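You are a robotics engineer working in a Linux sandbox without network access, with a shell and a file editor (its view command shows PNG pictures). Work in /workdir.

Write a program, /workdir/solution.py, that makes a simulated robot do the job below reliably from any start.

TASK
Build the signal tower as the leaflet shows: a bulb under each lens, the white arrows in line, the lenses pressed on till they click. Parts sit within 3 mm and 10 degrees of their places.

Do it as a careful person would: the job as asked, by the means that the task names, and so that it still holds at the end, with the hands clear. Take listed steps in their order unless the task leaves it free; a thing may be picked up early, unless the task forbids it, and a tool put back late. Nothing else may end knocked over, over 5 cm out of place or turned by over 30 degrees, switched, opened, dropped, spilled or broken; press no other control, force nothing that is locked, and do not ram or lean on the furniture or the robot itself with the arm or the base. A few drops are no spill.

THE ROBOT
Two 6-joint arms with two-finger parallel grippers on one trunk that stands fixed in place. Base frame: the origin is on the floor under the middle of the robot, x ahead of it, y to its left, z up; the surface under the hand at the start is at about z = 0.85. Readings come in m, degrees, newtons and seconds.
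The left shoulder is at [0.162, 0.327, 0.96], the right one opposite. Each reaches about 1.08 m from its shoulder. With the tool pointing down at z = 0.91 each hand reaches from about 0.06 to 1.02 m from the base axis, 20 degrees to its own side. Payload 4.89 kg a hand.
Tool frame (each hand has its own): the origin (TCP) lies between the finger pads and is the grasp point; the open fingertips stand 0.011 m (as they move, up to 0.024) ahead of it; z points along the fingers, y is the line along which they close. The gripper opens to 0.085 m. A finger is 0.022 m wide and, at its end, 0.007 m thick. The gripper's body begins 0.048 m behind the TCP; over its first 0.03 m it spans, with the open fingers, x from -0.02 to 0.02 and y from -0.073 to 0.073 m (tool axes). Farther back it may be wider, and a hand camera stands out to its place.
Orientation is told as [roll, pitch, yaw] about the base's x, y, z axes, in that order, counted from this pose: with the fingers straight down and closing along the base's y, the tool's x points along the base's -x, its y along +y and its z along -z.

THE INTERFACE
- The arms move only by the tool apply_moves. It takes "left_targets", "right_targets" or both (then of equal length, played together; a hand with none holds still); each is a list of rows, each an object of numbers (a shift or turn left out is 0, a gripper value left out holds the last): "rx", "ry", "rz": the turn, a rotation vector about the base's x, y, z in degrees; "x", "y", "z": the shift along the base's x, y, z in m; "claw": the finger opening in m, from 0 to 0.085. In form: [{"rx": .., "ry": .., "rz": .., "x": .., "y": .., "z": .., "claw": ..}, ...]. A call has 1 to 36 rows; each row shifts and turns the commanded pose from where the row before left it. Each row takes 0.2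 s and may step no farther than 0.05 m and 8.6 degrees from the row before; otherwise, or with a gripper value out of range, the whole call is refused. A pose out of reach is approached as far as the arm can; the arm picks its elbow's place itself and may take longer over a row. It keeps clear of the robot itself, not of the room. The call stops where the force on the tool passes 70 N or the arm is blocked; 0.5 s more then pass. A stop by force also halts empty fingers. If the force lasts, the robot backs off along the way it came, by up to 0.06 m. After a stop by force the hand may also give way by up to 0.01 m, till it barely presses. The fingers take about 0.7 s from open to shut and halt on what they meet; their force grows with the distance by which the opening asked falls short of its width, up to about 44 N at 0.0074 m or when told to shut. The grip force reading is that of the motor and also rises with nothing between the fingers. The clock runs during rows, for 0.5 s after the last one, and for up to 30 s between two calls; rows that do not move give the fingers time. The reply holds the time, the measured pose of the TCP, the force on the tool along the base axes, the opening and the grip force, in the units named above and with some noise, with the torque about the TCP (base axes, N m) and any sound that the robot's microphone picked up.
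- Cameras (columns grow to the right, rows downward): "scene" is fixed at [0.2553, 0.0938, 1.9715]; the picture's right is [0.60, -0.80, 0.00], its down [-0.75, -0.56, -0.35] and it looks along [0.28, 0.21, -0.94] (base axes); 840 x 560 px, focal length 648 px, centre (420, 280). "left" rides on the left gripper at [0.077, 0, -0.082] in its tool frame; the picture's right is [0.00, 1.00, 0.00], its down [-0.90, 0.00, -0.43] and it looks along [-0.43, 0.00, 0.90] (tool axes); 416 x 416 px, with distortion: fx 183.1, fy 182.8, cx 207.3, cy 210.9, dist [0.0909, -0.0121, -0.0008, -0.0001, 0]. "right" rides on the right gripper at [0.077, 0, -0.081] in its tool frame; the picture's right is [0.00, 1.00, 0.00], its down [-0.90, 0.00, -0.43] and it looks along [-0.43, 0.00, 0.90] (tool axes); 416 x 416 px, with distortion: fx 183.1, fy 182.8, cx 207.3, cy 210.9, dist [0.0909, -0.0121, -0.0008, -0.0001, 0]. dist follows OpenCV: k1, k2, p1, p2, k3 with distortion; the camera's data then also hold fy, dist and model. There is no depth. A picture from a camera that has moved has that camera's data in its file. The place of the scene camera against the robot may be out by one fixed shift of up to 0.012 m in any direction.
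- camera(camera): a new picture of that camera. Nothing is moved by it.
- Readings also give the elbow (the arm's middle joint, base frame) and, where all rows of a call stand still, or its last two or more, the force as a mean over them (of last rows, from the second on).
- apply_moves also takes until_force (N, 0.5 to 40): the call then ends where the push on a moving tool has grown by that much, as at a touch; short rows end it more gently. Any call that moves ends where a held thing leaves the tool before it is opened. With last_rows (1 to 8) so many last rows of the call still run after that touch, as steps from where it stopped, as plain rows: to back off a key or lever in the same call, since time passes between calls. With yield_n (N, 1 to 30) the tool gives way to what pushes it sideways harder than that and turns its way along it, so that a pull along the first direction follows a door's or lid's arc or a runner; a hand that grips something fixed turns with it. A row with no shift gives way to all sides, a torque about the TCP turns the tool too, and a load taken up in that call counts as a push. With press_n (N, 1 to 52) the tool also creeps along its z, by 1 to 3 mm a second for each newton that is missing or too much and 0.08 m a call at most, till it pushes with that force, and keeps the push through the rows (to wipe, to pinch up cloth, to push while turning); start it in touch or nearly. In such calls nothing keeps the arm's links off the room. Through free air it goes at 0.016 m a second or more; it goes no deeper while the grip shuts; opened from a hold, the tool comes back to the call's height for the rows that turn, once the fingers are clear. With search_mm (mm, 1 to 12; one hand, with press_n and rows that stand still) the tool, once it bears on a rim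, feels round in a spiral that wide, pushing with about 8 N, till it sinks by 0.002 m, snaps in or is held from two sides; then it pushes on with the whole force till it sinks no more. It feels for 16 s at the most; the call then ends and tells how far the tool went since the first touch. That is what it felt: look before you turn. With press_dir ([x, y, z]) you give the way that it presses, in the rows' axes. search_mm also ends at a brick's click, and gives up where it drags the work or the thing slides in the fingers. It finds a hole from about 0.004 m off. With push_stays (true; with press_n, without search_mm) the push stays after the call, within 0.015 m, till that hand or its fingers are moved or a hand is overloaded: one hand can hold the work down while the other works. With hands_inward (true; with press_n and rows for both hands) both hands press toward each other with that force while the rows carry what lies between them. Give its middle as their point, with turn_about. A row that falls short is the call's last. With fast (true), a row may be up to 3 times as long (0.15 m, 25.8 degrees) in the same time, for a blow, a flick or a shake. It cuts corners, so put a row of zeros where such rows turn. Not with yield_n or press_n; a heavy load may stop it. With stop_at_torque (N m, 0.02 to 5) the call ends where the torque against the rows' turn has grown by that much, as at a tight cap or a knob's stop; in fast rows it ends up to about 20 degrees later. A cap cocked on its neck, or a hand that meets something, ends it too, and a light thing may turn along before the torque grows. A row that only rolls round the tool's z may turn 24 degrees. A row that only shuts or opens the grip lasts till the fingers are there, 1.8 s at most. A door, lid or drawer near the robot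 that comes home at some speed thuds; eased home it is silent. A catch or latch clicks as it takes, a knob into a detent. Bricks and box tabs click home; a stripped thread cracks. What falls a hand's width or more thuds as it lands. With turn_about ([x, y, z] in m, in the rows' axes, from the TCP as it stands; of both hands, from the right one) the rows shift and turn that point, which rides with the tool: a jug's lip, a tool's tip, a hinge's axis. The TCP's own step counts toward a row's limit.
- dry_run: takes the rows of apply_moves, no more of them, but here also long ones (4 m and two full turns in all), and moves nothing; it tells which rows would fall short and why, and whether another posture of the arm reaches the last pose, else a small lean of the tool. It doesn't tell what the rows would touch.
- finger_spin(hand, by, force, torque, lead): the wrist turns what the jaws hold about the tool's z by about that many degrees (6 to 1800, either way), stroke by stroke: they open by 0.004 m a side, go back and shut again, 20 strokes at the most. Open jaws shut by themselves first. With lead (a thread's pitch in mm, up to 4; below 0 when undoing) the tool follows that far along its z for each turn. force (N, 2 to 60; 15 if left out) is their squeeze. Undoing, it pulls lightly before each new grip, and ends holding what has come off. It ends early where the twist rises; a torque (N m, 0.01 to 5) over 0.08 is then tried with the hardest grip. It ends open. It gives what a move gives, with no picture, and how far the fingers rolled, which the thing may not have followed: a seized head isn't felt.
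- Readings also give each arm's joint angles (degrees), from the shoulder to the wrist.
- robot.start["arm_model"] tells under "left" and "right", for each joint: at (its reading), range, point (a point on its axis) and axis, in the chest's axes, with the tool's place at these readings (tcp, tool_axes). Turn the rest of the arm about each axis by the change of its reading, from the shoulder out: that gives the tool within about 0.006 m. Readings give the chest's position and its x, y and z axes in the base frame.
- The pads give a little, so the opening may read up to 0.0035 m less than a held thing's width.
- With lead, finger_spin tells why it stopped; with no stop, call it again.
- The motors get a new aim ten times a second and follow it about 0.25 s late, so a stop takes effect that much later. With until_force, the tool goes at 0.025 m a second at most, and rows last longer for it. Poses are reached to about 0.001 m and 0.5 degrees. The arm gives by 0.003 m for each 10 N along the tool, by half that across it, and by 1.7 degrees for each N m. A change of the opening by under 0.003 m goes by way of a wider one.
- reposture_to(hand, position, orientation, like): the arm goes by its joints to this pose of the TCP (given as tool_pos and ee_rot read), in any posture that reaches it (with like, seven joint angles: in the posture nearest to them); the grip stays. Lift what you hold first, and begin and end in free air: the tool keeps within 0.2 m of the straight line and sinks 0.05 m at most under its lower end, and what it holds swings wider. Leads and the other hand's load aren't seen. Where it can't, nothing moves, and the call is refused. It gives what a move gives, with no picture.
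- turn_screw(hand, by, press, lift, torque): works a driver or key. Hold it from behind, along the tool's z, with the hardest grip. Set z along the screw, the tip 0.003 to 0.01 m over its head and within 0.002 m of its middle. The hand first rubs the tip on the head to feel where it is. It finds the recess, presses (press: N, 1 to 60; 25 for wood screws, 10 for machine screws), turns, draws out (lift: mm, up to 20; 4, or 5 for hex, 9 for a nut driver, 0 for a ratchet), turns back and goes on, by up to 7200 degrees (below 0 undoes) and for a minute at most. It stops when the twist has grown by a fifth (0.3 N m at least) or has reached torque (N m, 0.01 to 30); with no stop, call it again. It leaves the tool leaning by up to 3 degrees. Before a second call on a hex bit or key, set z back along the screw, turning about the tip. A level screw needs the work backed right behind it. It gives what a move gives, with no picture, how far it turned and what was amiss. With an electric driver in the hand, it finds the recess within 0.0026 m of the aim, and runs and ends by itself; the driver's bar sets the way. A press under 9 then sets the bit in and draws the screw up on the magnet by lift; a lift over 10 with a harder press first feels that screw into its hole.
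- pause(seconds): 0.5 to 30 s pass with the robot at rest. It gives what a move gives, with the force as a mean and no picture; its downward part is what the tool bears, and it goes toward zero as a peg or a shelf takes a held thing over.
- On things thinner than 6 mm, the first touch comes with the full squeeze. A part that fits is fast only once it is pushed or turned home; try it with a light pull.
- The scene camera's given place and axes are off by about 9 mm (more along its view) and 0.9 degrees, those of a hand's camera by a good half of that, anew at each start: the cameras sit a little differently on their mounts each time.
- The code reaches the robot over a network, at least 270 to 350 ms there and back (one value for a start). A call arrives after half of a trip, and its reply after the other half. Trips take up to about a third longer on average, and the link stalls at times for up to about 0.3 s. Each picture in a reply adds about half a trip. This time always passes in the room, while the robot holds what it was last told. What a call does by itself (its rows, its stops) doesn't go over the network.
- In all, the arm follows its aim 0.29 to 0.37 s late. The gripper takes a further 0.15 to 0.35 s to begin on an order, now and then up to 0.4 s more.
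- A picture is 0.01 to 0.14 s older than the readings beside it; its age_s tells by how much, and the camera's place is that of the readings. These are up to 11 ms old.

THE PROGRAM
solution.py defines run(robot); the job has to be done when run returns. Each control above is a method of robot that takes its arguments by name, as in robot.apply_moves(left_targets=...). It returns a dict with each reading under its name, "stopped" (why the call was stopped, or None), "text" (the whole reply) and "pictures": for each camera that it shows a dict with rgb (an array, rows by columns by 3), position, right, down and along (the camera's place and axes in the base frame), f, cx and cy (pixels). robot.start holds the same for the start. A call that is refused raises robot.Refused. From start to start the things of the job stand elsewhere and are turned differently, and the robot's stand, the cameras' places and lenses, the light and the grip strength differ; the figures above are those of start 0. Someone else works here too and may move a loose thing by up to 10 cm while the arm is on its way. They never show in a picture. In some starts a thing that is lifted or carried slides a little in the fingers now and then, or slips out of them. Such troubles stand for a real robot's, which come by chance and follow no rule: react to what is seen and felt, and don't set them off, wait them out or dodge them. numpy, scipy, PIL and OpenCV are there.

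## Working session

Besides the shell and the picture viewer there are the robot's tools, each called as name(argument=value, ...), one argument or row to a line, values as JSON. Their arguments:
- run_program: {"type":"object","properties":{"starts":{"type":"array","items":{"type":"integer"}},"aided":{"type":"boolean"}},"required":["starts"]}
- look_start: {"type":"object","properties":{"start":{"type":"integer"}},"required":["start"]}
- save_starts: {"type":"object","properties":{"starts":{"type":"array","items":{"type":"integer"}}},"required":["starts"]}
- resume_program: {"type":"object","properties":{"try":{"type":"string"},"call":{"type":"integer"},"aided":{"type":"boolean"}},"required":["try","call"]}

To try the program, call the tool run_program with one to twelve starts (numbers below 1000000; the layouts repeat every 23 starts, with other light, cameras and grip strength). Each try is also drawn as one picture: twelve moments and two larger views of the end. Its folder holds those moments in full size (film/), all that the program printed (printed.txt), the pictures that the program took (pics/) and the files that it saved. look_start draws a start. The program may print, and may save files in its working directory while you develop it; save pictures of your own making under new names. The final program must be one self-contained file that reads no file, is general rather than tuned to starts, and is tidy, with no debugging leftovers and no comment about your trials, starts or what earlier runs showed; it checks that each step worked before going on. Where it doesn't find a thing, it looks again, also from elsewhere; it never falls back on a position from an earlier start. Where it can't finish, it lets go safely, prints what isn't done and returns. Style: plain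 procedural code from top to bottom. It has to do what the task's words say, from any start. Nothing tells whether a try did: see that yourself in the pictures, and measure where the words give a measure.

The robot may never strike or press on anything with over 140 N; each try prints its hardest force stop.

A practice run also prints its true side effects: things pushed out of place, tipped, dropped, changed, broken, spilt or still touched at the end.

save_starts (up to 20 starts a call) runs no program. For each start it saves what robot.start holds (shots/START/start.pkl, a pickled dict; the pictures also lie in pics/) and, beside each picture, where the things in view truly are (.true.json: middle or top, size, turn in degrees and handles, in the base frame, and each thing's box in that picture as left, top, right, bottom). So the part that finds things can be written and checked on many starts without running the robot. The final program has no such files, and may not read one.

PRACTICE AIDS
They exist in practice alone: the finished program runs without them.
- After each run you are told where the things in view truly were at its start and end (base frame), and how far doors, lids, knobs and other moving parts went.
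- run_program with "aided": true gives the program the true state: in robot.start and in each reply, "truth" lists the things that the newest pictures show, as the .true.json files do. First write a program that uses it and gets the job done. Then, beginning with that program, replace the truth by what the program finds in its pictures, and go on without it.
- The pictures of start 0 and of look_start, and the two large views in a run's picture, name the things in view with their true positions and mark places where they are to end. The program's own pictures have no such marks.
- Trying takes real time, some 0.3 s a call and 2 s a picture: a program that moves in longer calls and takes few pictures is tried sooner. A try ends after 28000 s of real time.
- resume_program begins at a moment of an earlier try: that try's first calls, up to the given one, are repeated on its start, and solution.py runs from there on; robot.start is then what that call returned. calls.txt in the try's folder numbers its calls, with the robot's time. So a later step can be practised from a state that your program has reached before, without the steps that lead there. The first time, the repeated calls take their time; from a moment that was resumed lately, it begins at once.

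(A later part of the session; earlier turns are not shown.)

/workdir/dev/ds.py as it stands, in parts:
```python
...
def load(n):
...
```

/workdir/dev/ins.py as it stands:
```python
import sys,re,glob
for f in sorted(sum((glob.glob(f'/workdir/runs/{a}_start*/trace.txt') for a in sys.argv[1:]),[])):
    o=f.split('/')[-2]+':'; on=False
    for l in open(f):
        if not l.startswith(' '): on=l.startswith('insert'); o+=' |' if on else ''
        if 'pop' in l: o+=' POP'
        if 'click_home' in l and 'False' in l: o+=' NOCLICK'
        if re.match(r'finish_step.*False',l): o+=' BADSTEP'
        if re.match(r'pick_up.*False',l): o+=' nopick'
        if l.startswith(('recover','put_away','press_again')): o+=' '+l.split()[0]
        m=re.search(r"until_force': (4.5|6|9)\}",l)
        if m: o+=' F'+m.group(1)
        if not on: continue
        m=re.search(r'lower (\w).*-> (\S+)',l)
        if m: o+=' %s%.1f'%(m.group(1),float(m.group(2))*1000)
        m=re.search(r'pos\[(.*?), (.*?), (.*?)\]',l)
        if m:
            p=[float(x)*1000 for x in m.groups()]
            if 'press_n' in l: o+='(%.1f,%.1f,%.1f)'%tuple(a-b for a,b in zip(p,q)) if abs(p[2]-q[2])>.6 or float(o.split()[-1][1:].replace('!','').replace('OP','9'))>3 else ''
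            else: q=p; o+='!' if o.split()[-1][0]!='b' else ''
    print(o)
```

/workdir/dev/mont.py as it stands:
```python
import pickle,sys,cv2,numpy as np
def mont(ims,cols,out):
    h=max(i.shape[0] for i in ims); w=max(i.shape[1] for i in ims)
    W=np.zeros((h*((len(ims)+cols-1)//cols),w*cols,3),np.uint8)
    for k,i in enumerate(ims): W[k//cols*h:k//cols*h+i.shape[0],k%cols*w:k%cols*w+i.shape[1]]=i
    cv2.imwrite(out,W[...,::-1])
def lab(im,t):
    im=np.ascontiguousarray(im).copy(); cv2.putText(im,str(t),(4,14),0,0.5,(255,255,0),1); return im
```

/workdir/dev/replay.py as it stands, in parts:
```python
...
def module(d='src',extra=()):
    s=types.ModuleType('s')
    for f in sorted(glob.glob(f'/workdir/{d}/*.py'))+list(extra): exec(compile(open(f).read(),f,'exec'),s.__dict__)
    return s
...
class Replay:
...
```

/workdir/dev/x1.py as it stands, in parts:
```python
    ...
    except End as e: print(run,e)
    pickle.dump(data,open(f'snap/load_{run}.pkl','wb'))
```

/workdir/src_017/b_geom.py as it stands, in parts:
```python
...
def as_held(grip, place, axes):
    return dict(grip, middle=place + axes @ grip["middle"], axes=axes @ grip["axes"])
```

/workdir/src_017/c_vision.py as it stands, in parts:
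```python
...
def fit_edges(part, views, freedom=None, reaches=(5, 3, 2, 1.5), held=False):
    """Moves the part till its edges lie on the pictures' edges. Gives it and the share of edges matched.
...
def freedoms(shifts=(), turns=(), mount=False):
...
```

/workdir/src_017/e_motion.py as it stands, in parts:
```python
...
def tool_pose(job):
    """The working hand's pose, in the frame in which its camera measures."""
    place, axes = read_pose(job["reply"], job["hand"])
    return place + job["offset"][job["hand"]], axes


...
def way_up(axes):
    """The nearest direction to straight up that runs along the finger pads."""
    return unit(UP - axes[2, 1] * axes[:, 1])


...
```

```bash
cd /workdir; cat dev/tr.sh; tail -60 runs/017_start45/trace.txt | cut -c1-230
```

```text
#!/bin/bash
# tr.sh run from_s to_s : trace between times
python3 - "$@" <<'P'
import sys,re
run,a,b=sys.argv[1],float(sys.argv[2]),float(sys.argv[3]); full=len(sys.argv)>4
t=0
for l in open(f'/workdir/runs/{run}/trace.txt'):
    m=re.search(r'@(\d+)s',l)
    if m and not l.startswith(' '): t=int(m.group(1))
    if a<=t<=b and (full or not re.match(r'\s*(pic|identify|note_parts|use_hand|tower)',l)):
        l=re.sub(r' cpu[\d.]+|None |heard=None|\[\d views\] ?|\'','',l.rstrip())
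        print(l[:230])
P
  tower -> None [742.573, -7.807, 850.589] @406s cpu0.0
  lower orange(742.6 -7.8 1001.5 t0 a135*) 0.0120 0.0043 -> 0.0151  @408s cpu0.0
    #150 {'until_force': 3} touch pos[0.7405, -0.0082, 1.0257] F[1.2, 0.2, 1.4] gap0.0499 heard=None
  pic #153
  measure_load view -> None grip(0.5 0.0 8.9 lean15.0 spin-105 w0.075 c49)orange(741.7 -8.2 1024.8 t0 a136) ERR[-0.3, -0.2, 13.8] t4 a136 @412s cpu0.0
  tower -> None [742.589, -7.773, 850.589] @412s cpu0.0
  lower orange(743.6 -6.0 1001.5 t0 a135*) 0.0120 0.0043 -> 0.0204  @414s cpu0.0
    #154 {'until_force': 3} touch pos[0.742, -0.009, 1.031] F[-0.2, 1.1, -0.3] gap0.0499 heard=None
  pic #157
  measure_load view -> None grip(0.5 0.0 8.9 lean15.0 spin-105 w0.075 c49)orange(743.2 -7.5 1025.5 t0 a136) ERR[0.2, 0.5, 13.5] t3 a136 @418s cpu0.0
  tower -> None [742.459, -7.674, 850.589] @418s cpu0.0
  lower orange(742.5 -7.7 1001.5 t0 a135*) 0.0120 0.0043 -> 0.0205  @420s cpu0.0
    #158 {'until_force': 3} touch pos[0.7426, -0.0082, 1.0311] F[-0.4, 0.6, -0.8] gap0.0499 heard=None
  pic #161
  measure_load view -> None grip(0.5 0.0 8.9 lean15.0 spin-105 w0.075 c49)orange(742.1 -8.5 1026.3 t0 a136) ERR[0.1, 0.5, 13.3] t3 a136 @423s cpu0.0
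  tower -> None [742.5, -7.611, 850.589] @423s cpu0.0
  lower orange(740.5 -11.1 1001.5 t0 a135*) 0.0120 0.0043 -> 0.0153  @426s cpu0.0
    #162 {'until_force': 3} touch pos[0.7403, -0.01, 1.0259] F[0.5, 1.7, 1.7] gap0.0499 heard=None
  pic #165
  measure_load view -> None grip(0.5 0.0 8.9 lean15.0 spin-105 w0.075 c49)orange(741.5 -8.3 1026.2 t0 a136) ERR[0.5, -0.3, 14.2] t5 a136 @430s cpu0.0
  tower -> None [742.619, -7.714, 850.589] @430s cpu0.0
  lower orange(744.6 -4.2 1001.5 t0 a135*) 0.0120 0.0043 -> 0.0205  @432s cpu0.0
    #166 {'until_force': 3} touch pos[0.7433, -0.0079, 1.0311] F[0.9, 0.5, -0.7] gap0.0499 heard=None
put_away orange(787.5 194.6 874.6 t1 a135* s0.81)
  set_down orange(593.9 26.5 874.5 t0 a135) -> False  @442s cpu0.3
    pic #169
    measure_load view -> None grip(0.5 0.0 8.9 lean15.0 spin-105 w0.075 c49)orange(592.2 25.8 945.6 t0 a135) ERR[0.2, 0.8, 13.6] t2 a139 @438s cpu0.0
    lower orange(593.9 26.5 874.5 t0 a135) 0.0060 -> 0.0378  @442s cpu0.0
      #170 {'until_force': 3} stopped in row 11 (right hand): the held thing left the tool; the commanded pose is now the measured one pos[0.5933, 0.026, 0.9214] F[0.2, 0.3, -0.3] gap0.0 heard=None
  set_down orange(787.5 194.6 874.6 t1 a135* s0.81)
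Traceback (most recent call last):
  File "solution.py", line 1554, in run
    try: _run(_R(robot))
         ~~~~^^^^^^^^^^^
  File "solution.py", line 1486, in run
    if job["done"] == len(STEPS) or not move_next_part(job):
                                        ~~~~~~~~~~~~~~^^^^^
  File "solution.py", line 1459, in move_next_part
    if holding(job) and put_away(job, part):
                        ~~~~~~~~^^^^^^^^^^^
  File "solution.py", line 1520, in g
    try: r=f(job,*a,**k)
           ~^^^^^^^^^^^^
  File "solution.py", line 1436, in put_away
    return (plan and set_down(job, plan[1])) or set_down(job, source)
                                                ~~~~~~~~^^^^^^^^^^^^^
  File "solution.py", line 1520, in g
    try: r=f(job,*a,**k)
           ~^^^^^^^^^^^^
  File "solution.py", line 1298, in set_down
    if not carry_over(job, goal):
           ~~~~~~~~~~^^^^^^^^^^^
  File "solution.py", line 1272, in carry_over
    place, axes = tool_for(goal, job["load"])
                  ~~~~~~~~^^^^^^^^^^^^^^^^^^^
  File "solution.py", line 161, in tool_for
    axes = part["axes"] @ grip["axes"].T
                          ~~~~^^^^^^^^
TypeError: 'NoneType' object is not subscriptable
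```

```bash
cd /workdir; grep -n "pick_up red" runs/017_start60/trace.txt | head; awk '/pick_up red/{f=1} f' runs/017_start60/trace.txt | cut -c1-230 | head -80
```

```text
142:pick_up red(727.1 -184.8 871.3 t0 a-153* s0.86) [2 views] grip(0.7 0.0 11.9 lean7.5 spin15 w0.075 c15) #165 -> True red(727.3 -184.8 871.3 t0 a-153* s0.86) ERR[-0.7, 1.2, 0.3] t0 a-153 @439s cpu0.3
pick_up red(727.1 -184.8 871.3 t0 a-153* s0.86) [2 views] grip(0.7 0.0 11.9 lean7.5 spin15 w0.075 c15) #165 -> True red(727.3 -184.8 871.3 t0 a-153* s0.86) ERR[-0.7, 1.2, 0.3] t0 a-153 @439s cpu0.3
insert  -> False  @442s cpu0.2
  travel [0.777, 0.03, 1.075]  -> False  @442s cpu0.2
    #170 {} stopped in row 9 (left hand): the held thing left the tool; the commanded pose is now the measured one pos[0.7607, -0.0429, 1.0822] F[-0.2, 0.3, 0.6] gap0.0002 heard=thud
recover  -> None  @491s cpu6.4
  finish_step  -> False  @455s cpu1.9
      pic #173
      pic #175
      pic #177
    identify red [3 views] [0.777, 0.03, 1.039] 0.0200 -> None  @455s cpu1.6
  finish_step  -> True  @468s cpu0.7
      pic #179
      pic #181
      pic #183
    identify bulb [3 views] [0.777, 0.03, 1.033] 0.0200 -> bulb(777.1 29.9 1031.9 t0 a37 s0.90)  ERR[-0.9, 0.9, -0.1] t0 a-153 @468s cpu0.4
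    pic #185
    pic #187
    pic #189
    pic #191
    pic #193
  note_parts [5 views] -> None  @491s cpu3.2
    identify red [5 views] [0.88, -0.241, 0.876] 0.0300 -> red(880.4 -216.6 874.5 t88 a132 s0.33)  ERR[0.4, 1.4, -0.5] t90 a132 @491s cpu1.1
    identify red [5 views] [1.222, 0.183, 0.876] 0.0300 -> None  @491s cpu1.0
    identify red [5 views] [0.943, -0.188, 0.876] 0.0300 -> None  @491s cpu1.1
use_hand left -> None  @491s cpu0.0
  pic #195
  pic #197
  pic #199
  pic #201
  pic #203
note_parts [5 views] -> None  @515s cpu2.6
  identify red [5 views] [0.879, -0.241, 0.876] 0.0300 -> red(880.4 -216.4 874.5 t88 a132 s0.32)  ERR[0.4, 1.6, -0.5] t90 a132 @515s cpu0.9
  identify red [5 views] [1.219, 0.183, 0.876] 0.0300 -> None  @515s cpu0.9
  identify red [5 views] [0.941, -0.189, 0.876] 0.0300 -> None  @515s cpu0.8
  pic #205
  pic #207
  pic #209
  pic #211
  pic #213
  pic #215
  pic #217
  pic #219
  pic #221
  pic #223
note_parts [2 views] -> None red(877.4 -216.1 877.7 t92 a133 s0.69) @564s cpu0.3
  identify red [2 views] [0.898, -0.232, 0.876] 0.0300 -> red(877.4 -216.1 877.7 t92 a133 s0.69)  ERR[-2.6, 1.9, 2.7] t90 a132 @564s cpu0.3
examine red(877.4 -216.1 877.7 t92 a133 s0.69) -> [2 views] red(880.4 -216.5 875.0 t89 a133 s0.57) ERR[0.4, 1.5, 0.0] t90 a132 @575s cpu1.9
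    pic #225
    pic #227
  identify red [2 views] [0.877, -0.216, 0.878] 0.0160 -> red(880.4 -216.5 875.0 t89 a133 s0.57)  ERR[0.4, 1.5, 0.0] t90 a132 @575s cpu0.5
  note_parts [2 views] -> None red(880.4 -216.5 875.0 t89 a133 s0.57) @575s cpu1.0
    identify red [2 views] [0.93, -0.173, 0.876] 0.0300 -> None  @575s cpu0.5
    identify red [2 views] [0.853, -0.238, 0.876] 0.0300 -> red(879.1 -216.3 875.6 t88 a133 s0.57)  ERR[-0.9, 1.7, 0.6] t90 a132 @575s cpu0.6
plan_move red(880.4 -216.5 875.0 t89 a133 s0.57) -> None  @575s cpu3.3
use_hand right -> None  @607s cpu1.0
    pic #230
    pic #232
    pic #234
    pic #236
    pic #238
  calibrate [5 views] -> True [777.978, 27.679, 849.482][2.878, 4.198, -2.236, -8.007, -7.217, 2.07][0.059, -0.553, -0.161] @607s cpu0.3
examine red(880.4 -216.5 875.0 t89 a133 s0.57) -> [2 views] red(880.4 -218.5 874.5 t88 a133 s0.63) ERR[0.4, -0.5, -0.5] t90 a132 @616s cpu1.6
    pic #240
    pic #242
  identify red [2 views] [0.88, -0.216, 0.875] 0.0160 -> red(880.4 -218.5 874.5 t88 a133 s0.63)  ERR[0.4, -0.5, -0.5] t90 a132 @616s cpu0.5
  note_parts [2 views] -> None red(880.4 -218.5 874.5 t88 a133 s0.63) @616s cpu0.5
    identify red [2 views] [0.922, -0.172, 0.874] 0.0300 -> None  @616s cpu0.5
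plan_move red(880.4 -218.5 874.5 t88 a133 s0.63) -> None  @616s cpu3.6
```

```bash
cd /workdir; awk '/pick_up orange/{f=1} f' runs/017_start45/trace.txt | cut -c1-230 | head -30; ls runs/017_start45/pics | tail -20; ls runs/017_start60/pics | tail -5
```

```text
pick_up orange(787.6 194.8 874.7 t0 a135* s0.81) [2 views] grip(0.5 0.0 8.9 lean15.0 spin-105 w0.075 c49) #131 -> True orange(787.5 194.6 874.6 t1 a135* s0.81) ERR[-0.5, -0.4, 0.6] t0 a135 @382s cpu0.4
insert  -> False  @434s cpu1.7
  pic #137
  measure_load view -> None grip(0.5 0.0 8.9 lean15.0 spin-105 w0.075 c49)orange(741.1 -7.4 1026.3 t0 a136) ERR[0.1, 0.6, 13.3] t3 a136 @386s cpu0.0
  tower -> None [742.411, -7.796, 850.589] @386s cpu0.0
  lower orange(742.4 -7.8 1001.5 t0 a135*) 0.0120 0.0043 -> 0.0147  @389s cpu0.0
    #138 {'until_force': 3} touch pos[0.7413, -0.0082, 1.0253] F[0.0, 0.4, 1.9] gap0.0499 heard=None
  pic #141
  measure_load view -> None grip(0.5 0.0 8.9 lean15.0 spin-105 w0.075 c49)orange(742.6 -7.5 1024.5 t0 a136) ERR[0.6, 0.5, 13.5] t3 a136 @393s cpu0.0
  tower -> None [742.563, -7.814, 850.589] @393s cpu0.0
  lower orange(742.6 -7.8 1001.5 t0 a135*) 0.0120 0.0043 -> 0.0148  @396s cpu0.0
    #142 {'until_force': 3} touch pos[0.7413, -0.0082, 1.0254] F[-0.4, 1.9, 1.3] gap0.0499 heard=None
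  pic #145
  measure_load view -> None grip(0.5 0.0 8.9 lean15.0 spin-105 w0.075 c49)orange(742.4 -7.1 1026.2 t0 a135) ERR[0.4, -0.1, 14.2] t3 a135 @399s cpu0.0
  tower -> None [742.289, -7.683, 850.589] @399s cpu0.0
  lower orange(741.3 -9.4 1001.5 t0 a135*) 0.0120 0.0043 -> 0.0151  @402s cpu0.0
    #146 {'until_force': 3} touch pos[0.7403, -0.0095, 1.0257] F[0.7, 0.8, 0.7] gap0.0499 heard=None
  pic #149
  measure_load view -> None grip(0.5 0.0 8.9 lean15.0 spin-105 w0.075 c49)orange(743.1 -7.0 1025.6 t0 a136) ERR[0.1, -0.0, 13.6] t4 a136 @406s cpu0.0
  tower -> None [742.573, -7.807, 850.589] @406s cpu0.0
  lower orange(742.6 -7.8 1001.5 t0 a135*) 0.0120 0.0043 -> 0.0151  @408s cpu0.0
    #150 {'until_force': 3} touch pos[0.7405, -0.0082, 1.0257] F[1.2, 0.2, 1.4] gap0.0499 heard=None
  pic #153
  measure_load view -> None grip(0.5 0.0 8.9 lean15.0 spin-105 w0.075 c49)orange(741.7 -8.2 1024.8 t0 a136) ERR[-0.3, -0.2, 13.8] t4 a136 @412s cpu0.0
  tower -> None [742.589, -7.773, 850.589] @412s cpu0.0
  lower orange(743.6 -6.0 1001.5 t0 a135*) 0.0120 0.0043 -> 0.0204  @414s cpu0.0
    #154 {'until_force': 3} touch pos[0.742, -0.009, 1.031] F[-0.2, 1.1, -0.3] gap0.0499 heard=None
  pic #157
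  measure_load view -> None grip(0.5 0.0 8.9 lean15.0 spin-105 w0.075 c49)orange(743.2 -7.5 1025.5 t0 a136) ERR[0.2, 0.5, 13.5] t3 a136 @418s cpu0.0
  tower -> None [742.459, -7.674, 850.589] @418s cpu0.0
165_right.json
165_right.png
171_right.json
171_right.png
176_right.json
176_right.png
180_right.json
180_right.png
184_right.json
184_right.png
189_right.json
189_right.png
193_right.json
193_right.png
197_right.json
197_right.png
201_right.json
201_right.png
206_right.json
206_right.png
280_right.png
282_right.json
282_right.png
284_right.json
284_right.png
```

```bash
cd /workdir; python3 dev/ins.py 017 | cut -c1-200 | head -120
```

```text
017_start16: | b5.4(-0.4,0.0,-6.3) | g3.9 | b4.3(-0.6,0.0,-5.9) | o4.7 F4.5 | b-1.0 | r3.2
017_start22: | b-0.3 | g4.4 | b-1.8 | o3.2 | b4.1(0.2,0.1,-5.4) | r4.6 POP press_again F4.5 F6 F9
017_start31: | b-2.2 | g4.6 | b3.2(-0.8,-0.7,-4.5) | o4.5 | b3.5(-0.3,0.0,-3.7) | r3.7
017_start32: | b6.0(0.5,-0.9,-7.0) | g4.1 | b6.7(-0.2,-0.7,-0.9) b6.1(0.0,0.9,-1.2) b6.9(-0.1,-0.3,-0.1) b7.4(0.5,-0.3,-0.1) b6.5(-0.8,-0.8,-1.1) b-0.8 | o2.8 | POP! b-1.2(-0.2,0.0,-1.4) press_again F
017_start34: | b5.2(-0.6,-0.5,-6.3) | recover | g4.2 | b5.1(-0.7,0.4,-3.6) | o3.7 | b2.2 POP(-0.2,-0.1,-2.7) press_again F4.5 | r3.1
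017_start39: | b3.1(-0.2,0.0,-4.8) | g6.0! g4.4 | b3.8(-0.1,-0.2,-5.8) | o3.8! | b3.9(0.2,0.7,-4.8) | r4.3!
017_start40: | b5.5(-0.5,-0.2,-6.0) | g5.1 | b6.5(-0.4,0.0,-6.3) | o4.9 | b-0.5 | r1.8
017_start42: | b-0.9 | g4.0 | b6.2(-0.2,-0.3,-6.2) | o2.9 | b-0.2 | r4.2 F4.5
017_start43: | b6.0(0.1,0.0,-0.1) b6.1(-0.4,0.4,-0.1) b5.5(-0.9,1.1,-7.1) | g4.1! | b5.2(1.1,-0.1,-6.0) | o3.0 | b6.5(-0.1,-0.4,-6.1) POP! press_again | r4.4!
017_start45: | b5.5(-0.1,0.3,-6.2) | g4.3 | b4.5(0.0,0.6,-6.3) | o14.7! o14.8! o15.1! o15.1! o20.4! o20.5! o15.3! o20.5! put_away
017_start60: | b4.7(-0.1,-0.1,-6.0) | g4.7 | b5.7(-0.5,-0.3,-6.0) | o4.2 | b6.0(-0.2,1.2,-1.2) b4.8(-0.1,-0.1,-6.2) |! recover
017_start62: | b-0.8 | g4.1 | b6.2(-0.4,0.2,-6.2) | o4.0 | b0.0 | r3.5
```

View /workdir/runs/017_start60/film.png

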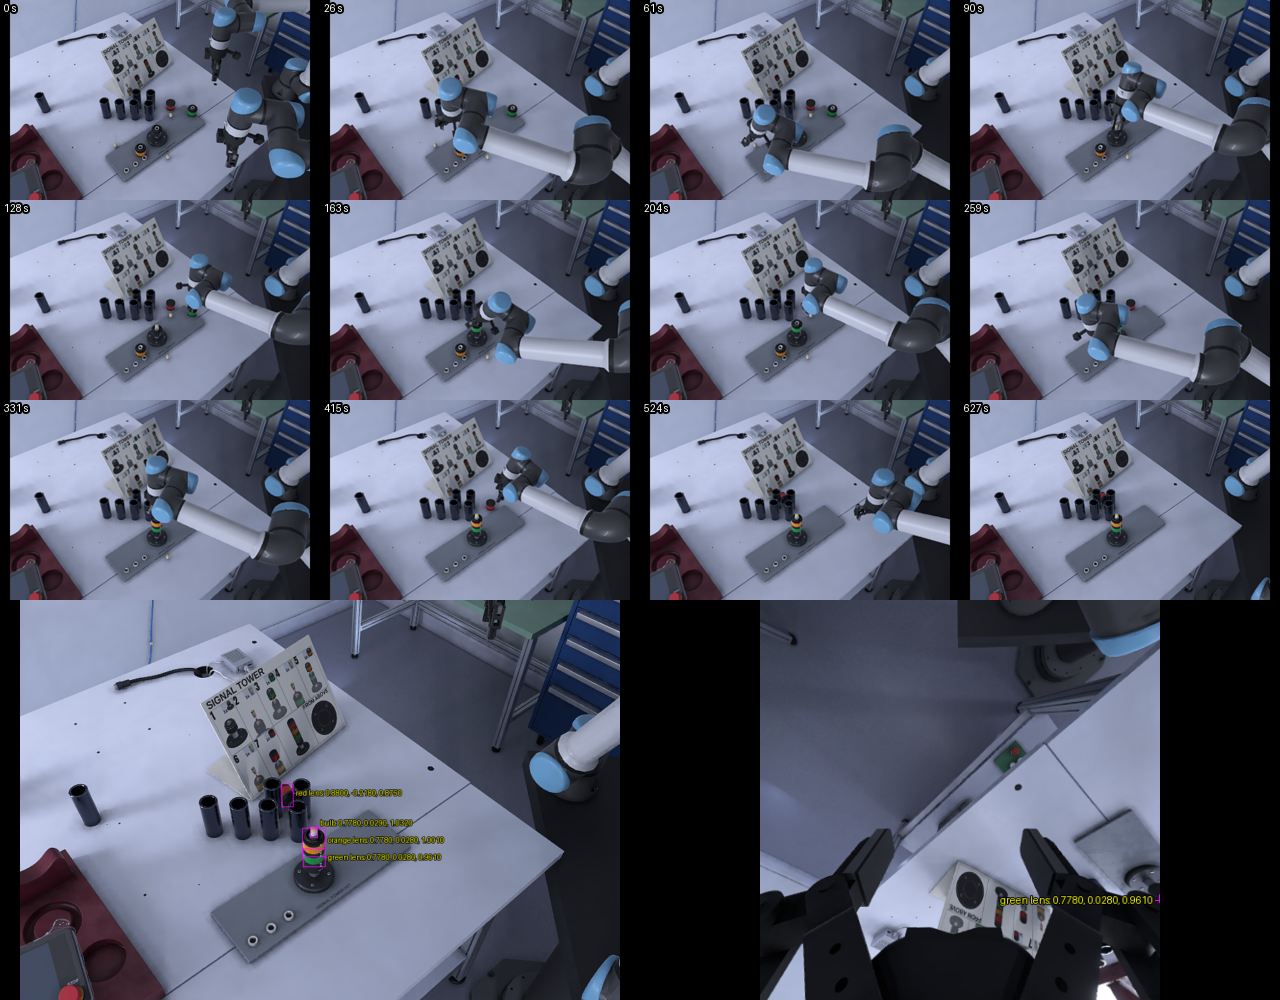

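```bash
cd /workdir; cat dev/replay.py; cat dev/x2.py; cat dev/mc.py; ls dev
```

```text
import sys,glob,pickle,types,numpy as np,cv2
sys.path.insert(0,'/workdir/dev')
from mont import mont,lab
np.set_printoptions(precision=1,suppress=True,linewidth=200)
def module(d='src',extra=()):
    s=types.ModuleType('s')
    for f in sorted(glob.glob(f'/workdir/{d}/*.py'))+list(extra): exec(compile(open(f).read(),f,'exec'),s.__dict__)
    return s
class End(BaseException): pass
class Replay:
    class Refused(Exception): pass
    def __init__(s,run):
        D=pickle.load(open(f'/workdir/runs/{run}/log.pkl','rb')); s.start=D['start']; s.log=D['log']; s.i=0; s.truth=None
    def __getattr__(s,n):
        def f(**k):
            if s.i>=len(s.log) or s.log[s.i][0]!=n: raise End(f'diverged at {s.i+1}')
            r=s.log[s.i][2]; s.i+=1
            if n=='camera': s.truth=r.get('truth'); s.pic=r['pictures'][k['camera']]
            return r
        return f
from replay import *
import copy
s=module(sys.argv[1]); pm=s.plan_move
def hook(job,part):
    data.append(copy.deepcopy(({k:x for k,x in job.items() if k!='robot'},part))); return pm(job,part)
s.plan_move=hook
for run in sys.argv[2:]:
    data=[]
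    try: s.run(Replay(run))
    except End as e: print(run,e)
    pickle.dump(data,open(f'snap/plan_{run}.pkl','wb'))
# planner coverage
from replay import *
import json,time
from scipy.spatial.transform import Rotation
s=module(); st=Replay('016_start16').start
feet=[(.53,.37,0),(.53,.42,0),(.63,.37,0),(.58,.42,0),(.742,-.078,-45),(.778,-.184,-45),(.778,.028,-45),(.813,-.148,-45),(.742,-.007,-45)]
rng=np.random.default_rng(int(sys.argv[1])); out=[]
def put(job,pose,gap):
    h=job['hand']; job['reply']=dict(job['reply'],**{h+'_tool_pos':pose[0],h+'_ee_rot':Rotation.from_matrix(pose[1]@s.TOOL_DOWN).as_euler('xyz',degrees=True),h+'_finger_gap':gap})
while len(out)<int(sys.argv[2]):
    job=s.new_job(types.SimpleNamespace(start=st)); f=feet[rng.integers(len(feet))]
    job.update(board_origin=np.array([*f[:2],.85]),board_axes=s.turn(s.UP,f[2]),done=int(rng.integers(6)))
    job['hands']=sorted(s.HANDS,key=lambda h:np.linalg.norm(job['arm'][h]['base']-job['board_origin']))
    job['clutter']=[(*s.from_board(job,*q)[:2],0.025,0.975) for q in [(0.13,-0.053),(0.182,-0.106),(0.18,0),(0.232,-0.051),(0.229,0.054),(0.283,0.108)]]
    k=s.STEPS[job['done']]; u,v=rng.uniform(-.2,.2),rng.uniform(-.36,.36); mode=rng.choice(['up','lie','lie','down' if k!='bulb' else 'lie'])
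    az=rng.uniform(-180,180); ax={'up':s.UP,'down':-s.UP,'lie':s.heading(az+f[2])}[mode]; p=s.from_board(job,u,v); ob=s.outside_board(job,p)
    part=s.make_part(k,p+s.UP*(s.half_height(k,ax)+.012*(ob<0)),ax); part['arrow']=mode=='up' and k!='bulb'; part['axes']=part['axes']@s.turn(s.UP,az)
    R=np.vstack([s.rims(part),part['middle']])
    if s.post_distance(s.obstacles(job),R).min()<0 or (ob>0 and s.outside_board(job,R).min()<0): continue
    job['parts']=[part]; t=time.time(); res='noplan'
    for job['hand'] in job['hands']:
        plan=s.plan_move(job,part)
        if plan: break
    if plan:
        g,goal=plan; P=s.tool_for(part,g); A=(s.above(job,*P),P[1]); res='noroute1'
        put(job,(s.seat_of(job)+.08*s.UP,s.turn(s.UP,f[2])@s.TOOL_DOWN),.085)
        if s.route(job,A):
            job['load']=g; job['parts']=[]; put(job,P,g['width']); put(job,(s.above(job,*P),P[1]),g['width']); Q=s.tool_for(goal,g)
            res='ok' if s.route(job,(s.above(job,*Q),Q[1])) else 'noroute2'
    out.append(res)
    if res!='ok': print(res,f,k,job['done'],mode,'uv %.3f %.3f az%.0f'%(u,v,az),'reach %.2f'%min(np.linalg.norm((p-job['arm'][h]['base'])[:2]) for h in s.HANDS),'%.0fs'%(time.time()-t),flush=True)
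print({r:out.count(r) for r in set(out)})
base.py
build.sh
ds.py
e1.py
e2.py
e3.py
e4.py
e5.py
e6.py
e6h.py
e7.py
ed.py
ins.py
mc.py
mc1.txt
mc2.txt
mont.py
mounts.pkl
mv.py
red.pkl
replay.py
snap
t1.py
t10.py
t11.py
t12.py
t13.py
t14.py
t15.py
t16.py
t2.py
t3.py
t4.py
t5.py
t6.py
t7.py
t8.py
t9.py
tr.sh
trace.py
x1.py
x2.py
```

```bash
cd /workdir; python3 - <<'E'
import json,glob,numpy as np
# all things in board frame
seen={}
for d in sorted(glob.glob('shots/*')):
    things={}
    for f in glob.glob(d+'/**/*.true.json',recursive=True):
        j=json.load(open(f))
        for t in (j if isinstance(j,list) else j.get('things',j)):
            things[(t['name'],tuple(np.round(t.get('centre',t.get('middle',[0,0,0])),2)))]=t
    foot=[t for t in things.values() if t['name']=='tower foot']
    if not foot: continue
    f=foot[0]; c=np.array(f['centre']); a=np.radians(f['yaw']+90)
    R=np.array([[np.cos(a),-np.sin(a)],[np.sin(a),np.cos(a)]])
    for t in things.values():
        if any(k in t['name'] for k in('bulb','lens')): continue
        p=(np.array(t['centre'])[:2]-c[:2])@R
        seen.setdefault((t['name'],tuple(np.round(p/0.02))),(t['name'],np.round(p,3).tolist(),round(t['centre'][2],3),t.get('size'),(t.get('yaw') or 0)-f['yaw']-90))
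for v in sorted(seen.values(),key=lambda v:v[0]): print(v)
E
```

```text
('black cylinder', [0.182, -0.105], 0.909, [0.047, 0.047, 0.118], 58.0)
('black cylinder', [0.129, -0.053], 0.909, [0.047, 0.047, 0.118], 21.0)
('black cylinder', [0.232, -0.049], 0.909, [0.047, 0.047, 0.118], 95.0)
('black cylinder', [0.18, 0.001], 0.909, [0.047, 0.047, 0.118], -16.0)
('black cylinder', [0.23, 0.054], 0.909, [0.047, 0.047, 0.118], -53.0)
('black cylinder', [0.232, -0.051], 0.909, [0.047, 0.047, 0.118], 95.0)
('black cylinder', [0.283, 0.108], 0.909, [0.047, 0.047, 0.118], -90.0)
('black cylinder', [0.13, -0.054], 0.909, [0.047, 0.047, 0.118], 21.0)
('emergency stop button', [0.008, 0.566], 0.995, None, 0.0)
('grey kit board', [-0.005, 0.0], 0.86, [0.5, 0.16, 0.02], -90.0)
('loose back film margin', [0.144, 0.531], 1.019, None, 0.0)
('signal tower leaflet', [0.421, -0.279], 0.983, [0.42, 0.193, 0.265], -84.0)
('tower foot', [0.0, 0.0], 0.903, [0.1, 0.1, 0.083], -90.0)
('wooden dowel', [0.043, 0.57], 0.899, [0.022, 0.01, 0.01], -55.0)
```

```bash
cd /workdir; for r in 32 34 43 22; do echo == $r; grep -n -B9 -A8 "pop" runs/017_start$r/trace.txt | grep -v " pic " | sed 's/ cpu[0-9.]*//; s/heard=None//' | cut -c1-210; done
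```

```text
== 32
136-    #151 {'until_force': 3.5} touch pos[0.7781, 0.0281, 1.0498] F[-0.2, -0.2, 0.1] gap0.0087 heard=snap
137-use_hand left -> None  @406s
138-examine bulb(656.9 -42.1 877.1 t0 a37 s0.77) -> [2 views] bulb(656.8 -42.5 877.0 t0 a37 s0.85) ERR[1.8, -0.5, -0.0] t0 a-10 @414s
141-  identify bulb [2 views] [0.657, -0.042, 0.877] 0.0160 -> bulb(656.8 -42.5 877.0 t0 a37 s0.85)  ERR[1.8, -0.5, -0.0] t0 a-10 @414s
142-plan_move bulb(656.8 -42.5 877.0 t0 a37 s0.85) -> [grip(0.8 0.0 23.2 lean7.5 spin-180 w0.041 c5) bulb(779.7 27.4 1033.2 t0 a-75*)]  @414s
143-pick_up bulb(656.8 -42.5 877.0 t0 a37 s0.85) [2 views] grip(0.8 0.0 23.2 lean7.5 spin-180 w0.041 c5) #159 -> True bulb(656.8 -42.6 876.9 t0 a37 s0.85) ERR[1.8, -0.6, -0.1] t0 a-10 @437s
144-insert  -> True  @458s
145:    #164 {}  pos[0.7789, 0.0265, 1.0552] F[0.3, 0.6, -0.4] gap0.0159 heard=pop
147-  measure_load view -> None grip(0.8 0.0 23.2 lean7.5 spin-180 w0.041 c5)bulb(778.8 27.0 1032.6 t0 a135) ERR[-0.2, -0.0, -0.4] t0 a88 @445s
148-  tower -> None [779.519, 26.809, 851.226] @445s
149-  lower bulb(779.5 26.8 1033.2 t0 a135*) 0.0130 -> -0.0012  @450s
150-    #167 {'until_force': 2} touch pos[0.7792, 0.0275, 1.0546] F[-0.7, 0.9, -0.3] gap0.0159 
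151-  #168 {'press_n': 6, 'yield_n': 1}  pos[0.779, 0.0275, 1.0532] F[-0.9, 0.4, 6.3] gap0.0159 
152-finish_step  -> True  @473s
== 34
152-  identify bulb [2 views] [0.415, 0.626, 0.865] 0.0160 -> bulb(414.7 625.3 864.9 t0 a37 s0.81)  ERR[0.7, 1.3, -0.1] t0 a-137 @447s
153-plan_move bulb(414.7 625.3 864.9 t0 a37 s0.81) -> [grip(0.0 0.0 23.2 lean-0.0 spin-165 w0.041 c0) bulb(530.9 421.1 1033.1 t0 a-179*)]  @447s
154-pick_up bulb(414.7 625.3 864.9 t0 a37 s0.81) [2 views] grip(0.0 0.0 23.2 lean-0.0 spin-165 w0.041 c0) #164 -> True bulb(414.7 625.3 864.8 t0 a37 s0.81) ERR[0.7, 1.3, -0.2] t0 a-137 @468s
155-insert  -> True  @490s
157-  measure_load view -> None grip(-0.3 -0.1 21.5 lean-0.2 spin-165 w0.041 c0)bulb(530.4 423.0 1060.1 t1 a-180) ERR[1.4, 1.0, 1.1] t0 a7 @474s
158-  tower -> None [530.66, 421.476, 851.063] @474s
159-  lower bulb(530.7 421.5 1033.1 t0 a-179*) 0.0130 -> 0.0022  @482s
160-    #172 {'until_force': 2} touch pos[0.5304, 0.419, 1.0562] F[-0.1, 0.6, -0.6] gap0.0162 
161:  #173 {'press_n': 6, 'yield_n': 1}  pos[0.5302, 0.4189, 1.0535] F[0.5, 0.0, 6.6] gap0.0162 heard=pop
162-finish_step  -> True  @504s
166-  identify bulb [3 views] [0.531, 0.421, 1.033] 0.0200 -> bulb(530.5 420.5 1031.9 t0 a37 s0.86)  ERR[0.5, 1.5, -0.1] t0 a7 @504s
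167-press_again 1 -45 -> None  @528s
168-  #186 {'until_force': 3.5} touch pos[0.5266, 0.4163, 0.9664] F[0.4, 0.0, 0.1] gap0.0501 
169-  #187 {'until_force': 4.5} touch pos[0.5268, 0.4164, 0.9665] F[-0.5, -0.2, 0.7] gap0.0501 heard=snap
== 43
123-plan_move bulb(704.2 -262.0 876.8 t0 a37 s0.86) -> [grip(0.0 0.0 23.2 lean-0.0 spin-105 w0.041 c0) bulb(742.1 -148.7 1032.7 t0 a135*)]  @404s
124-pick_up bulb(704.2 -262.0 876.8 t0 a37 s0.86) [2 views] grip(0.0 0.0 23.2 lean-0.0 spin-105 w0.041 c0) #146 -> True bulb(704.8 -262.0 876.2 t0 a37 s0.86) ERR[-0.2, 0.0, -0.8] t0 a-177 @426s
125-insert  -> True  @446s
127-  measure_load view -> None grip(-1.1 0.0 22.9 lean-1.0 spin-105 w0.041 c0)bulb(742.8 -148.8 1058.6 t1 a135) ERR[-1.2, -0.8, 1.6] t0 a-79 @432s
128-  tower -> None [741.931, -148.352, 850.72] @432s
129-  lower bulb(741.9 -148.4 1032.7 t0 a135*) 0.0130 -> 0.0065  @438s
130-    #154 {'until_force': 2} touch pos[0.7425, -0.1485, 1.062] F[-1.8, -0.1, 0.3] gap0.0159 
131-  #155 {'press_n': 6, 'yield_n': 1}  pos[0.7424, -0.1489, 1.0559] F[-1.4, -1.4, 3.4] gap0.0159 
132:  #156 {}  pos[0.7429, -0.1485, 1.0538] F[0.5, -0.3, -0.7] gap0.0293 heard=pop
133-finish_step  -> True  @460s
137-  identify bulb [3 views] [0.742, -0.148, 1.033] 0.0200 -> bulb(742.2 -147.9 1031.5 t0 a37 s0.88)  ERR[-0.8, 0.1, -0.5] t0 a-79 @460s
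138-press_again 1 -45 -> None  @482s
139-  #168 {'until_force': 3.5} touch pos[0.7368, -0.1487, 0.9686] F[1.0, 0.5, 0.2] gap0.0503 heard=snap
140-use_hand right -> None  @482s
== 22
141-  measure_load view -> None grip(-1.1 -0.1 12.5 lean-0.3 spin-1 w0.075 c0)red(742.7 -10.5 1063.3 t0 a134) ERR[0.7, -1.5, 0.3] t0 a134 @446s
142-  tower -> None [742.908, -8.569, 850.923] @446s
143-  lower red(742.9 -8.6 1038.9 t0 a135*) 0.0120 0.0043 -> 0.0046  @453s
144-finish_step  -> True  @487s
148-  identify red [3 views] [0.743, -0.009, 1.039] 0.0200 -> red(743.2 -8.5 1039.6 t0 a37 s0.66)  ERR[0.2, -1.5, 0.6] t0 a135 @467s
149-  click_home red(743.2 -8.5 1039.6 t0 a37 s0.66) -> True  @487s
150:    #178 {'until_force': 3.5} touch pos[0.7421, -0.0081, 1.0835] F[0.1, 0.2, 1.0] gap0.0096 heard=snap, pop
151-press_again 1 -45 -> None  @518s
152-  #184 {}  pos[0.7357, -0.0072, 0.9678] F[0.3, 0.6, -0.2] gap0.0502 heard=snap
153-  #185 {'until_force': 3.5} touch pos[0.7357, -0.0072, 0.9678] F[0.0, 0.1, 0.8] gap0.0502 
154-  #186 {'until_force': 4.5} touch pos[0.7357, -0.0072, 0.9678] F[0.5, 0.0, 1.4] gap0.0502 
155-  #187 {'until_force': 6} touch pos[0.7358, -0.0073, 0.9678] F[-0.2, 0.6, 0.6] gap0.0502 
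156-  #188 {'until_force': 9} touch pos[0.7358, -0.0073, 0.9678] F[0.9, -0.2, 0.0] gap0.0502 
```

```bash
cd /workdir; python3 - <<'E'
import re,glob,numpy as np
for f in sorted(glob.glob('runs/01[567]_*/trace.txt')):
    g0=None; out=[]
    for l in open(f):
        if l.startswith('pick_up'):
            m=re.search(r'grip\((\S+) (\S+) (\S+) lean(\S+)',l); g0=np.array(list(map(float,m.groups())))
        if 'measure_load' in l and g0 is not None:
            m=re.search(r'grip\((\S+) (\S+) (\S+) lean(\S+).*?\)(\w+)\(.*ERR\[(.*?)\] t(\S+)',l)
            if not m: continue
            g=np.array(list(map(float,m.groups()[:4]))); e=np.array(list(map(float,m.group(6).split(','))))
            if np.abs(g-g0).max()>2.5 or np.abs(e[2])>2.5: out.append('%s d%s e%s t%s'%(m.group(5),np.round(g-g0,1),e,m.group(7)))
            g0=None
        if 'left the tool' in l: out.append('LOST '+re.search(r'pos\[.*?\]',l).group(0))
    if out: print(f.split('/')[1],'; '.join(out))
E
```

```text
015_start1 LOST pos[0.5748, -0.0569, 0.9554]; red d[ 1.7 -0.1  4.5  3.1] e[-1.4 -1.1  1.8] t6
015_start11 green d[-0.4 -0.3 -4.4 -0.3] e[ 0.4 -2.   0.8] t0; bulb d[-0.1  0.2 -0.3 -2.6] e[ 0.1 -1.4  0.8] t1; bulb d[ 0.2  0.1  0.3 -2.7] e[ 0.5 -1.6  1.6] t1; red d[ 0.1 -0.3 -4.9 -0.5] e[ 1.4 -1.3  0.1] t0
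015_start14 bulb d[ 0.   0.1  0.4 -6.2] e[ 0.1  0.3 -0.1] t0
015_start16 bulb d[-0.6  0.2 -1.3 -2.9] e[-0.6 -0.2  1.6] t0
015_start19 red d[-0.3 -0.2  1.3 -4.1] e[-1.2  1.   1.7] t88; LOST pos[0.6011, -0.1604, 0.9775]
015_start2 bulb d[-1.   0.  -0.8  4.8] e[-0.3 -0.6  0.4] t90; bulb d[-0.7  0.1  1.9  4.3] e[ 0.9 -1.9 -1.8] t1
015_start8 green d[-1.   0.2 -3.2  0.1] e[0.7 0.4 0.5] t0; red d[-1.3  0.1 -4.2 -0.5] e[ 1.  -0.1  0. ] t0
016_start12 bulb d[ 0.   0.2 -2.2  0. ] e[-0.7  1.7  3.3] t90
016_start16 orange d[-0.4 -0.   2.6  1.7] e[-2.3  1.6 -0.9] t1
016_start18 green d[-2.7 -0.   0.4 -0.5] e[-0.  -0.1  1.2] t0; red d[-0.2 -0.  -4.8 -0.6] e[-0.2 -0.8  0.7] t0
016_start37 LOST pos[0.8689, 0.1437, 1.0693]; orange d[-1.3  0.  -4.3  0.2] e[-0.9 -1.3 -0.1] t1
016_start6 bulb d[-0.1  0.2 -4.8  0.1] e[-0.6 -1.7  4.7] t90
017_start22 orange d[-1.5  0.  -3.   1.5] e[ 0.9 -2.3 -2. ] t0
017_start31 bulb d[ 0.1  0.3  2.5 -0.3] e[-0.6 -0.9 -2.9] t1
017_start34 LOST pos[0.3994, 0.3048, 0.9557]; red d[-0.5 -0.  -2.7 -0.6] e[ 1.7  0.9 -0.4] t1
017_start39 bulb d[ 0.4  0.   3.1 -0.8] e[ 1.7  1.8 -2.5] t1
017_start42 orange d[ 2.   0.3  0.2 -2.6] e[ 1.1 -0.5  1.6] t1; red d[-3.3 -0.1  3.5  2.7] e[-2.2  3.1 -2.7] t1
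017_start45 orange d[0. 0. 0. 0.] e[ 0.1  0.6 13.3] t3; LOST pos[0.5933, 0.026, 0.9214]
017_start60 LOST pos[0.7607, -0.0429, 1.0822]
017_start62 bulb d[-0.2  0.1 -2.6  0. ] e[-0.4 -0.1  0.6] t0
```

```bash
cd /workdir/dev; cat > x3.py <<'E'
# snapshots of measure_load
from replay import *
import copy
s=module(sys.argv[1]); pm=s.measure_load
def hook(job,view):
    data.append(copy.deepcopy(({k:x for k,x in job.items() if k!='robot'},view,job['robot'].truth))); return pm(job,view)
s.measure_load=hook
for run in sys.argv[2:]:
    data=[]
    try: s.run(Replay(run))
    except End as e: print(run,e)
    except Exception as e: print(run,repr(e))
    pickle.dump(data,open(f'snap/load_{run}.pkl','wb'))
E
export OMP_NUM_THREADS=1
(python3 x3.py src_017 $(cd ../runs; ls -d 017_*) > /tmp/a.txt 2>&1 &) ; timeout 570 python3 x3.py src_016 $(cd ../runs; ls -d 016_*); cat /tmp/a.txt; ls snap
```

```text
load_015_start1.pkl
load_015_start10.pkl
load_015_start11.pkl
load_015_start14.pkl
load_015_start16.pkl
load_015_start17.pkl
load_015_start19.pkl
load_015_start2.pkl
load_015_start20.pkl
load_015_start5.pkl
load_015_start8.pkl
load_015_start9.pkl
load_016_start12.pkl
load_016_start13.pkl
load_016_start15.pkl
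load_016_start16.pkl
load_016_start18.pkl
load_016_start21.pkl
load_016_start22.pkl
load_016_start26.pkl
load_016_start37.pkl
load_016_start4.pkl
load_017_start16.pkl
load_017_start22.pkl
load_017_start31.pkl
load_017_start32.pkl
load_017_start34.pkl
load_017_start39.pkl
load_017_start40.pkl
load_017_start42.pkl
load_017_start43.pkl
plan_015_start16.pkl
```

```bash
cd /workdir/dev; sleep 120; cat /tmp/a.txt; ls snap | grep 017; cat ed.py; python3 - <<'E'
import pickle
d=pickle.load(open('snap/load_015_start1.pkl','rb')); print(len(d),type(d[0]),len(d[0]),[type(x) for x in d[0]])
E
```

```text
load_017_start16.pkl
load_017_start22.pkl
load_017_start31.pkl
load_017_start32.pkl
load_017_start34.pkl
load_017_start39.pkl
load_017_start40.pkl
load_017_start42.pkl
load_017_start43.pkl
load_017_start45.pkl
load_017_start60.pkl
import re
def sub(f,a,b):
    f='/workdir/'+f; t=open(f).read(); assert t.count(a)==1,(f,a,t.count(a)); open(f,'w').write(t.replace(a,b))
def fn(f,name,new):
    "replace a top-level function"
    f='/workdir/'+f; t=open(f).read(); m=re.search(r'^def %s\(.*?(?=^\S|\Z)'%name,t[:],re.S|re.M); assert m,name
    tail=m.group(0)[len(m.group(0).rstrip('\n')):]
    open(f,'w').write(t[:m.start()]+(new.strip('\n')+tail if new.strip() else '')+t[m.end():])
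7 <class 'tuple'> 3 [<class 'dict'>, <class 'dict'>, <class 'list'>]
```

```bash
cd /workdir/dev; cat > t17.py <<'E'
from replay import *
s=module()
ims=[]
for f in sorted(glob.glob('snap/load_01[67]*.pkl')):
  for n,(job,view,truth) in enumerate(pickle.load(open(f,'rb'))):
    place,axes=s.tool_pose(job); part=s.as_held(job['load'],place,axes)
    c=[t for t in truth if t['name'].startswith(part['kind'])]
    t=min(c,key=lambda t:np.linalg.norm(t['centre']-part['middle']))
    shifts=[*(axes.T*[[0.0007],[0.0003],[0.0007]]),0.003*s.way_up(axes)]
    fr=s.freedoms(shifts,[(0.012 if part['kind']=='bulb' else 0.05)*axes[:,1]])
    res=[]
    for sl in (0,0.005,0.01,0.015,0.02):
        p,m=s.fit_edges(dict(part,middle=part['middle']-sl*s.way_up(axes)),[view],fr,(6,4,3,2,1.5),held=True)
        res.append((m,(p['middle']-t['centre'])[2]*1000))
    res=np.array(res); b=res[:,0].argmax()
    if abs(res[b,1])>2.3 or abs(res[0,1])>2.3 or res[0,0]<0.45 or (np.abs(res[:,1])>3.5).any() and res[np.abs(res[:,1])>3.5,0].max()>res[b,0]-0.1:
        print(f[10:-4],n,part['kind'],' '.join('%.2f/%.1f'%tuple(r) for r in res))
E
python3 t17.py
```

```text
016_start12 2 bulb 0.43/2.5 0.34/1.4 0.17/-5.8 0.35/-19.5 0.31/-20.5
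016_start12 4 bulb 0.39/3.3 0.52/2.3 0.22/-15.8 0.21/-16.4 0.23/-17.1
016_start13 4 bulb 0.43/0.8 0.16/-6.1 0.31/-13.9 0.31/-14.7 0.31/-15.9
016_start22 0 bulb 0.43/-0.2 0.46/-0.3 0.15/-10.0 0.27/-16.5 0.26/-16.9
016_start22 3 bulb 0.39/0.1 0.15/-4.2 0.13/-7.8 0.27/-18.3 0.26/-18.6
016_start26 0 bulb 0.43/0.5 0.42/0.2 0.31/-14.7 0.28/-15.9 0.26/-16.7
016_start26 5 bulb 0.34/2.0 0.40/-2.5 0.41/-2.9 0.23/-17.5 0.23/-18.4
016_start37 2 bulb 0.37/0.8 0.15/-3.4 0.15/-10.2 0.36/-16.6 0.36/-16.8
016_start37 5 bulb 0.36/1.0 0.36/0.7 0.32/-13.9 0.32/-14.7 0.30/-15.4
016_start4 5 bulb 0.40/1.6 0.14/-6.0 0.35/-15.2 0.34/-16.0 0.34/-16.8
017_start22 2 bulb 0.41/-0.6 0.40/-0.9 0.31/-17.0 0.32/-17.9 0.29/-18.7
017_start22 3 orange 0.31/-2.0 0.18/-9.7 0.15/-11.9 0.10/-21.1 0.09/-21.5
017_start22 4 bulb 0.38/-0.4 0.36/-0.8 0.29/-17.3 0.29/-18.3 0.29/-19.2
017_start31 2 bulb 0.55/-2.9 0.57/-3.5 0.56/-4.1 0.36/-19.9 0.35/-20.9
017_start32 0 bulb 0.38/0.8 0.14/-6.5 0.28/-13.9 0.28/-14.4 0.18/-21.5
017_start32 2 bulb 0.35/1.8 0.13/-5.6 0.31/-13.8 0.31/-14.5 0.23/-22.3
017_start32 3 bulb 0.47/0.2 0.45/-0.1 0.35/-14.3 0.37/-15.1 0.35/-22.1
017_start32 4 bulb 0.44/0.4 0.45/0.2 0.15/-8.1 0.28/-16.6 0.27/-17.5
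017_start32 5 bulb 0.44/1.1 0.41/0.9 0.12/-7.5 0.36/-16.2 0.38/-17.2
017_start32 6 bulb 0.42/-0.1 0.45/-0.4 0.28/-15.7 0.29/-16.5 0.28/-17.3
017_start32 7 bulb 0.38/0.8 0.39/0.5 0.10/-8.8 0.29/-19.6 0.31/-20.6
017_start32 9 bulb 0.25/-1.4 0.25/-1.6 0.18/-8.7 0.15/-9.3 0.07/-17.5
017_start34 4 bulb 0.44/1.1 0.44/0.3 0.25/-18.2 0.24/-19.3 0.24/-20.3
017_start39 6 bulb 0.66/-2.5 0.64/-2.9 0.63/-3.5 0.32/-15.8 0.31/-21.7
017_start42 0 bulb 0.39/-0.9 0.16/-7.0 0.30/-16.8 0.30/-17.9 0.32/-18.9
017_start42 2 bulb 0.40/0.3 0.14/-5.4 0.06/-13.9 0.30/-19.8 0.29/-20.8
017_start42 5 bulb 0.41/-0.3 0.12/-5.1 0.09/-9.7 0.05/-17.0 0.09/-22.3
017_start42 6 bulb 0.42/-0.1 0.14/-5.9 0.33/-15.5 0.30/-16.4 0.31/-17.2
017_start42 8 red 0.70/-2.7 0.10/-4.4 0.00/-14.7 0.01/-17.3 0.21/-31.1
017_start45 4 orange 0.08/13.5 0.14/7.7 0.57/0.2 0.56/0.2 0.28/-3.1
017_start45 5 orange 0.10/14.0 0.16/6.6 0.55/0.0 0.56/0.0 0.32/-5.5
017_start45 6 orange 0.13/17.7 0.12/8.0 0.53/0.7 0.54/0.7 0.31/-5.3
017_start45 7 orange 0.07/14.1 0.18/5.1 0.60/0.1 0.61/0.1 0.58/-0.1
017_start45 8 orange 0.11/14.8 0.17/5.1 0.60/0.6 0.61/0.6 0.38/-5.4
017_start45 9 orange 0.08/14.6 0.17/5.3 0.58/0.4 0.59/0.3 0.33/-6.0
017_start45 10 orange 0.11/11.1 0.13/8.2 0.61/0.1 0.60/0.1 0.32/-5.6
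017_start45 11 orange 0.07/16.5 0.38/2.4 0.65/1.2 0.66/1.2 0.36/-5.3
017_start45 12 orange 0.10/13.4 0.49/0.6 0.83/0.9 0.84/0.9 0.83/0.8
```

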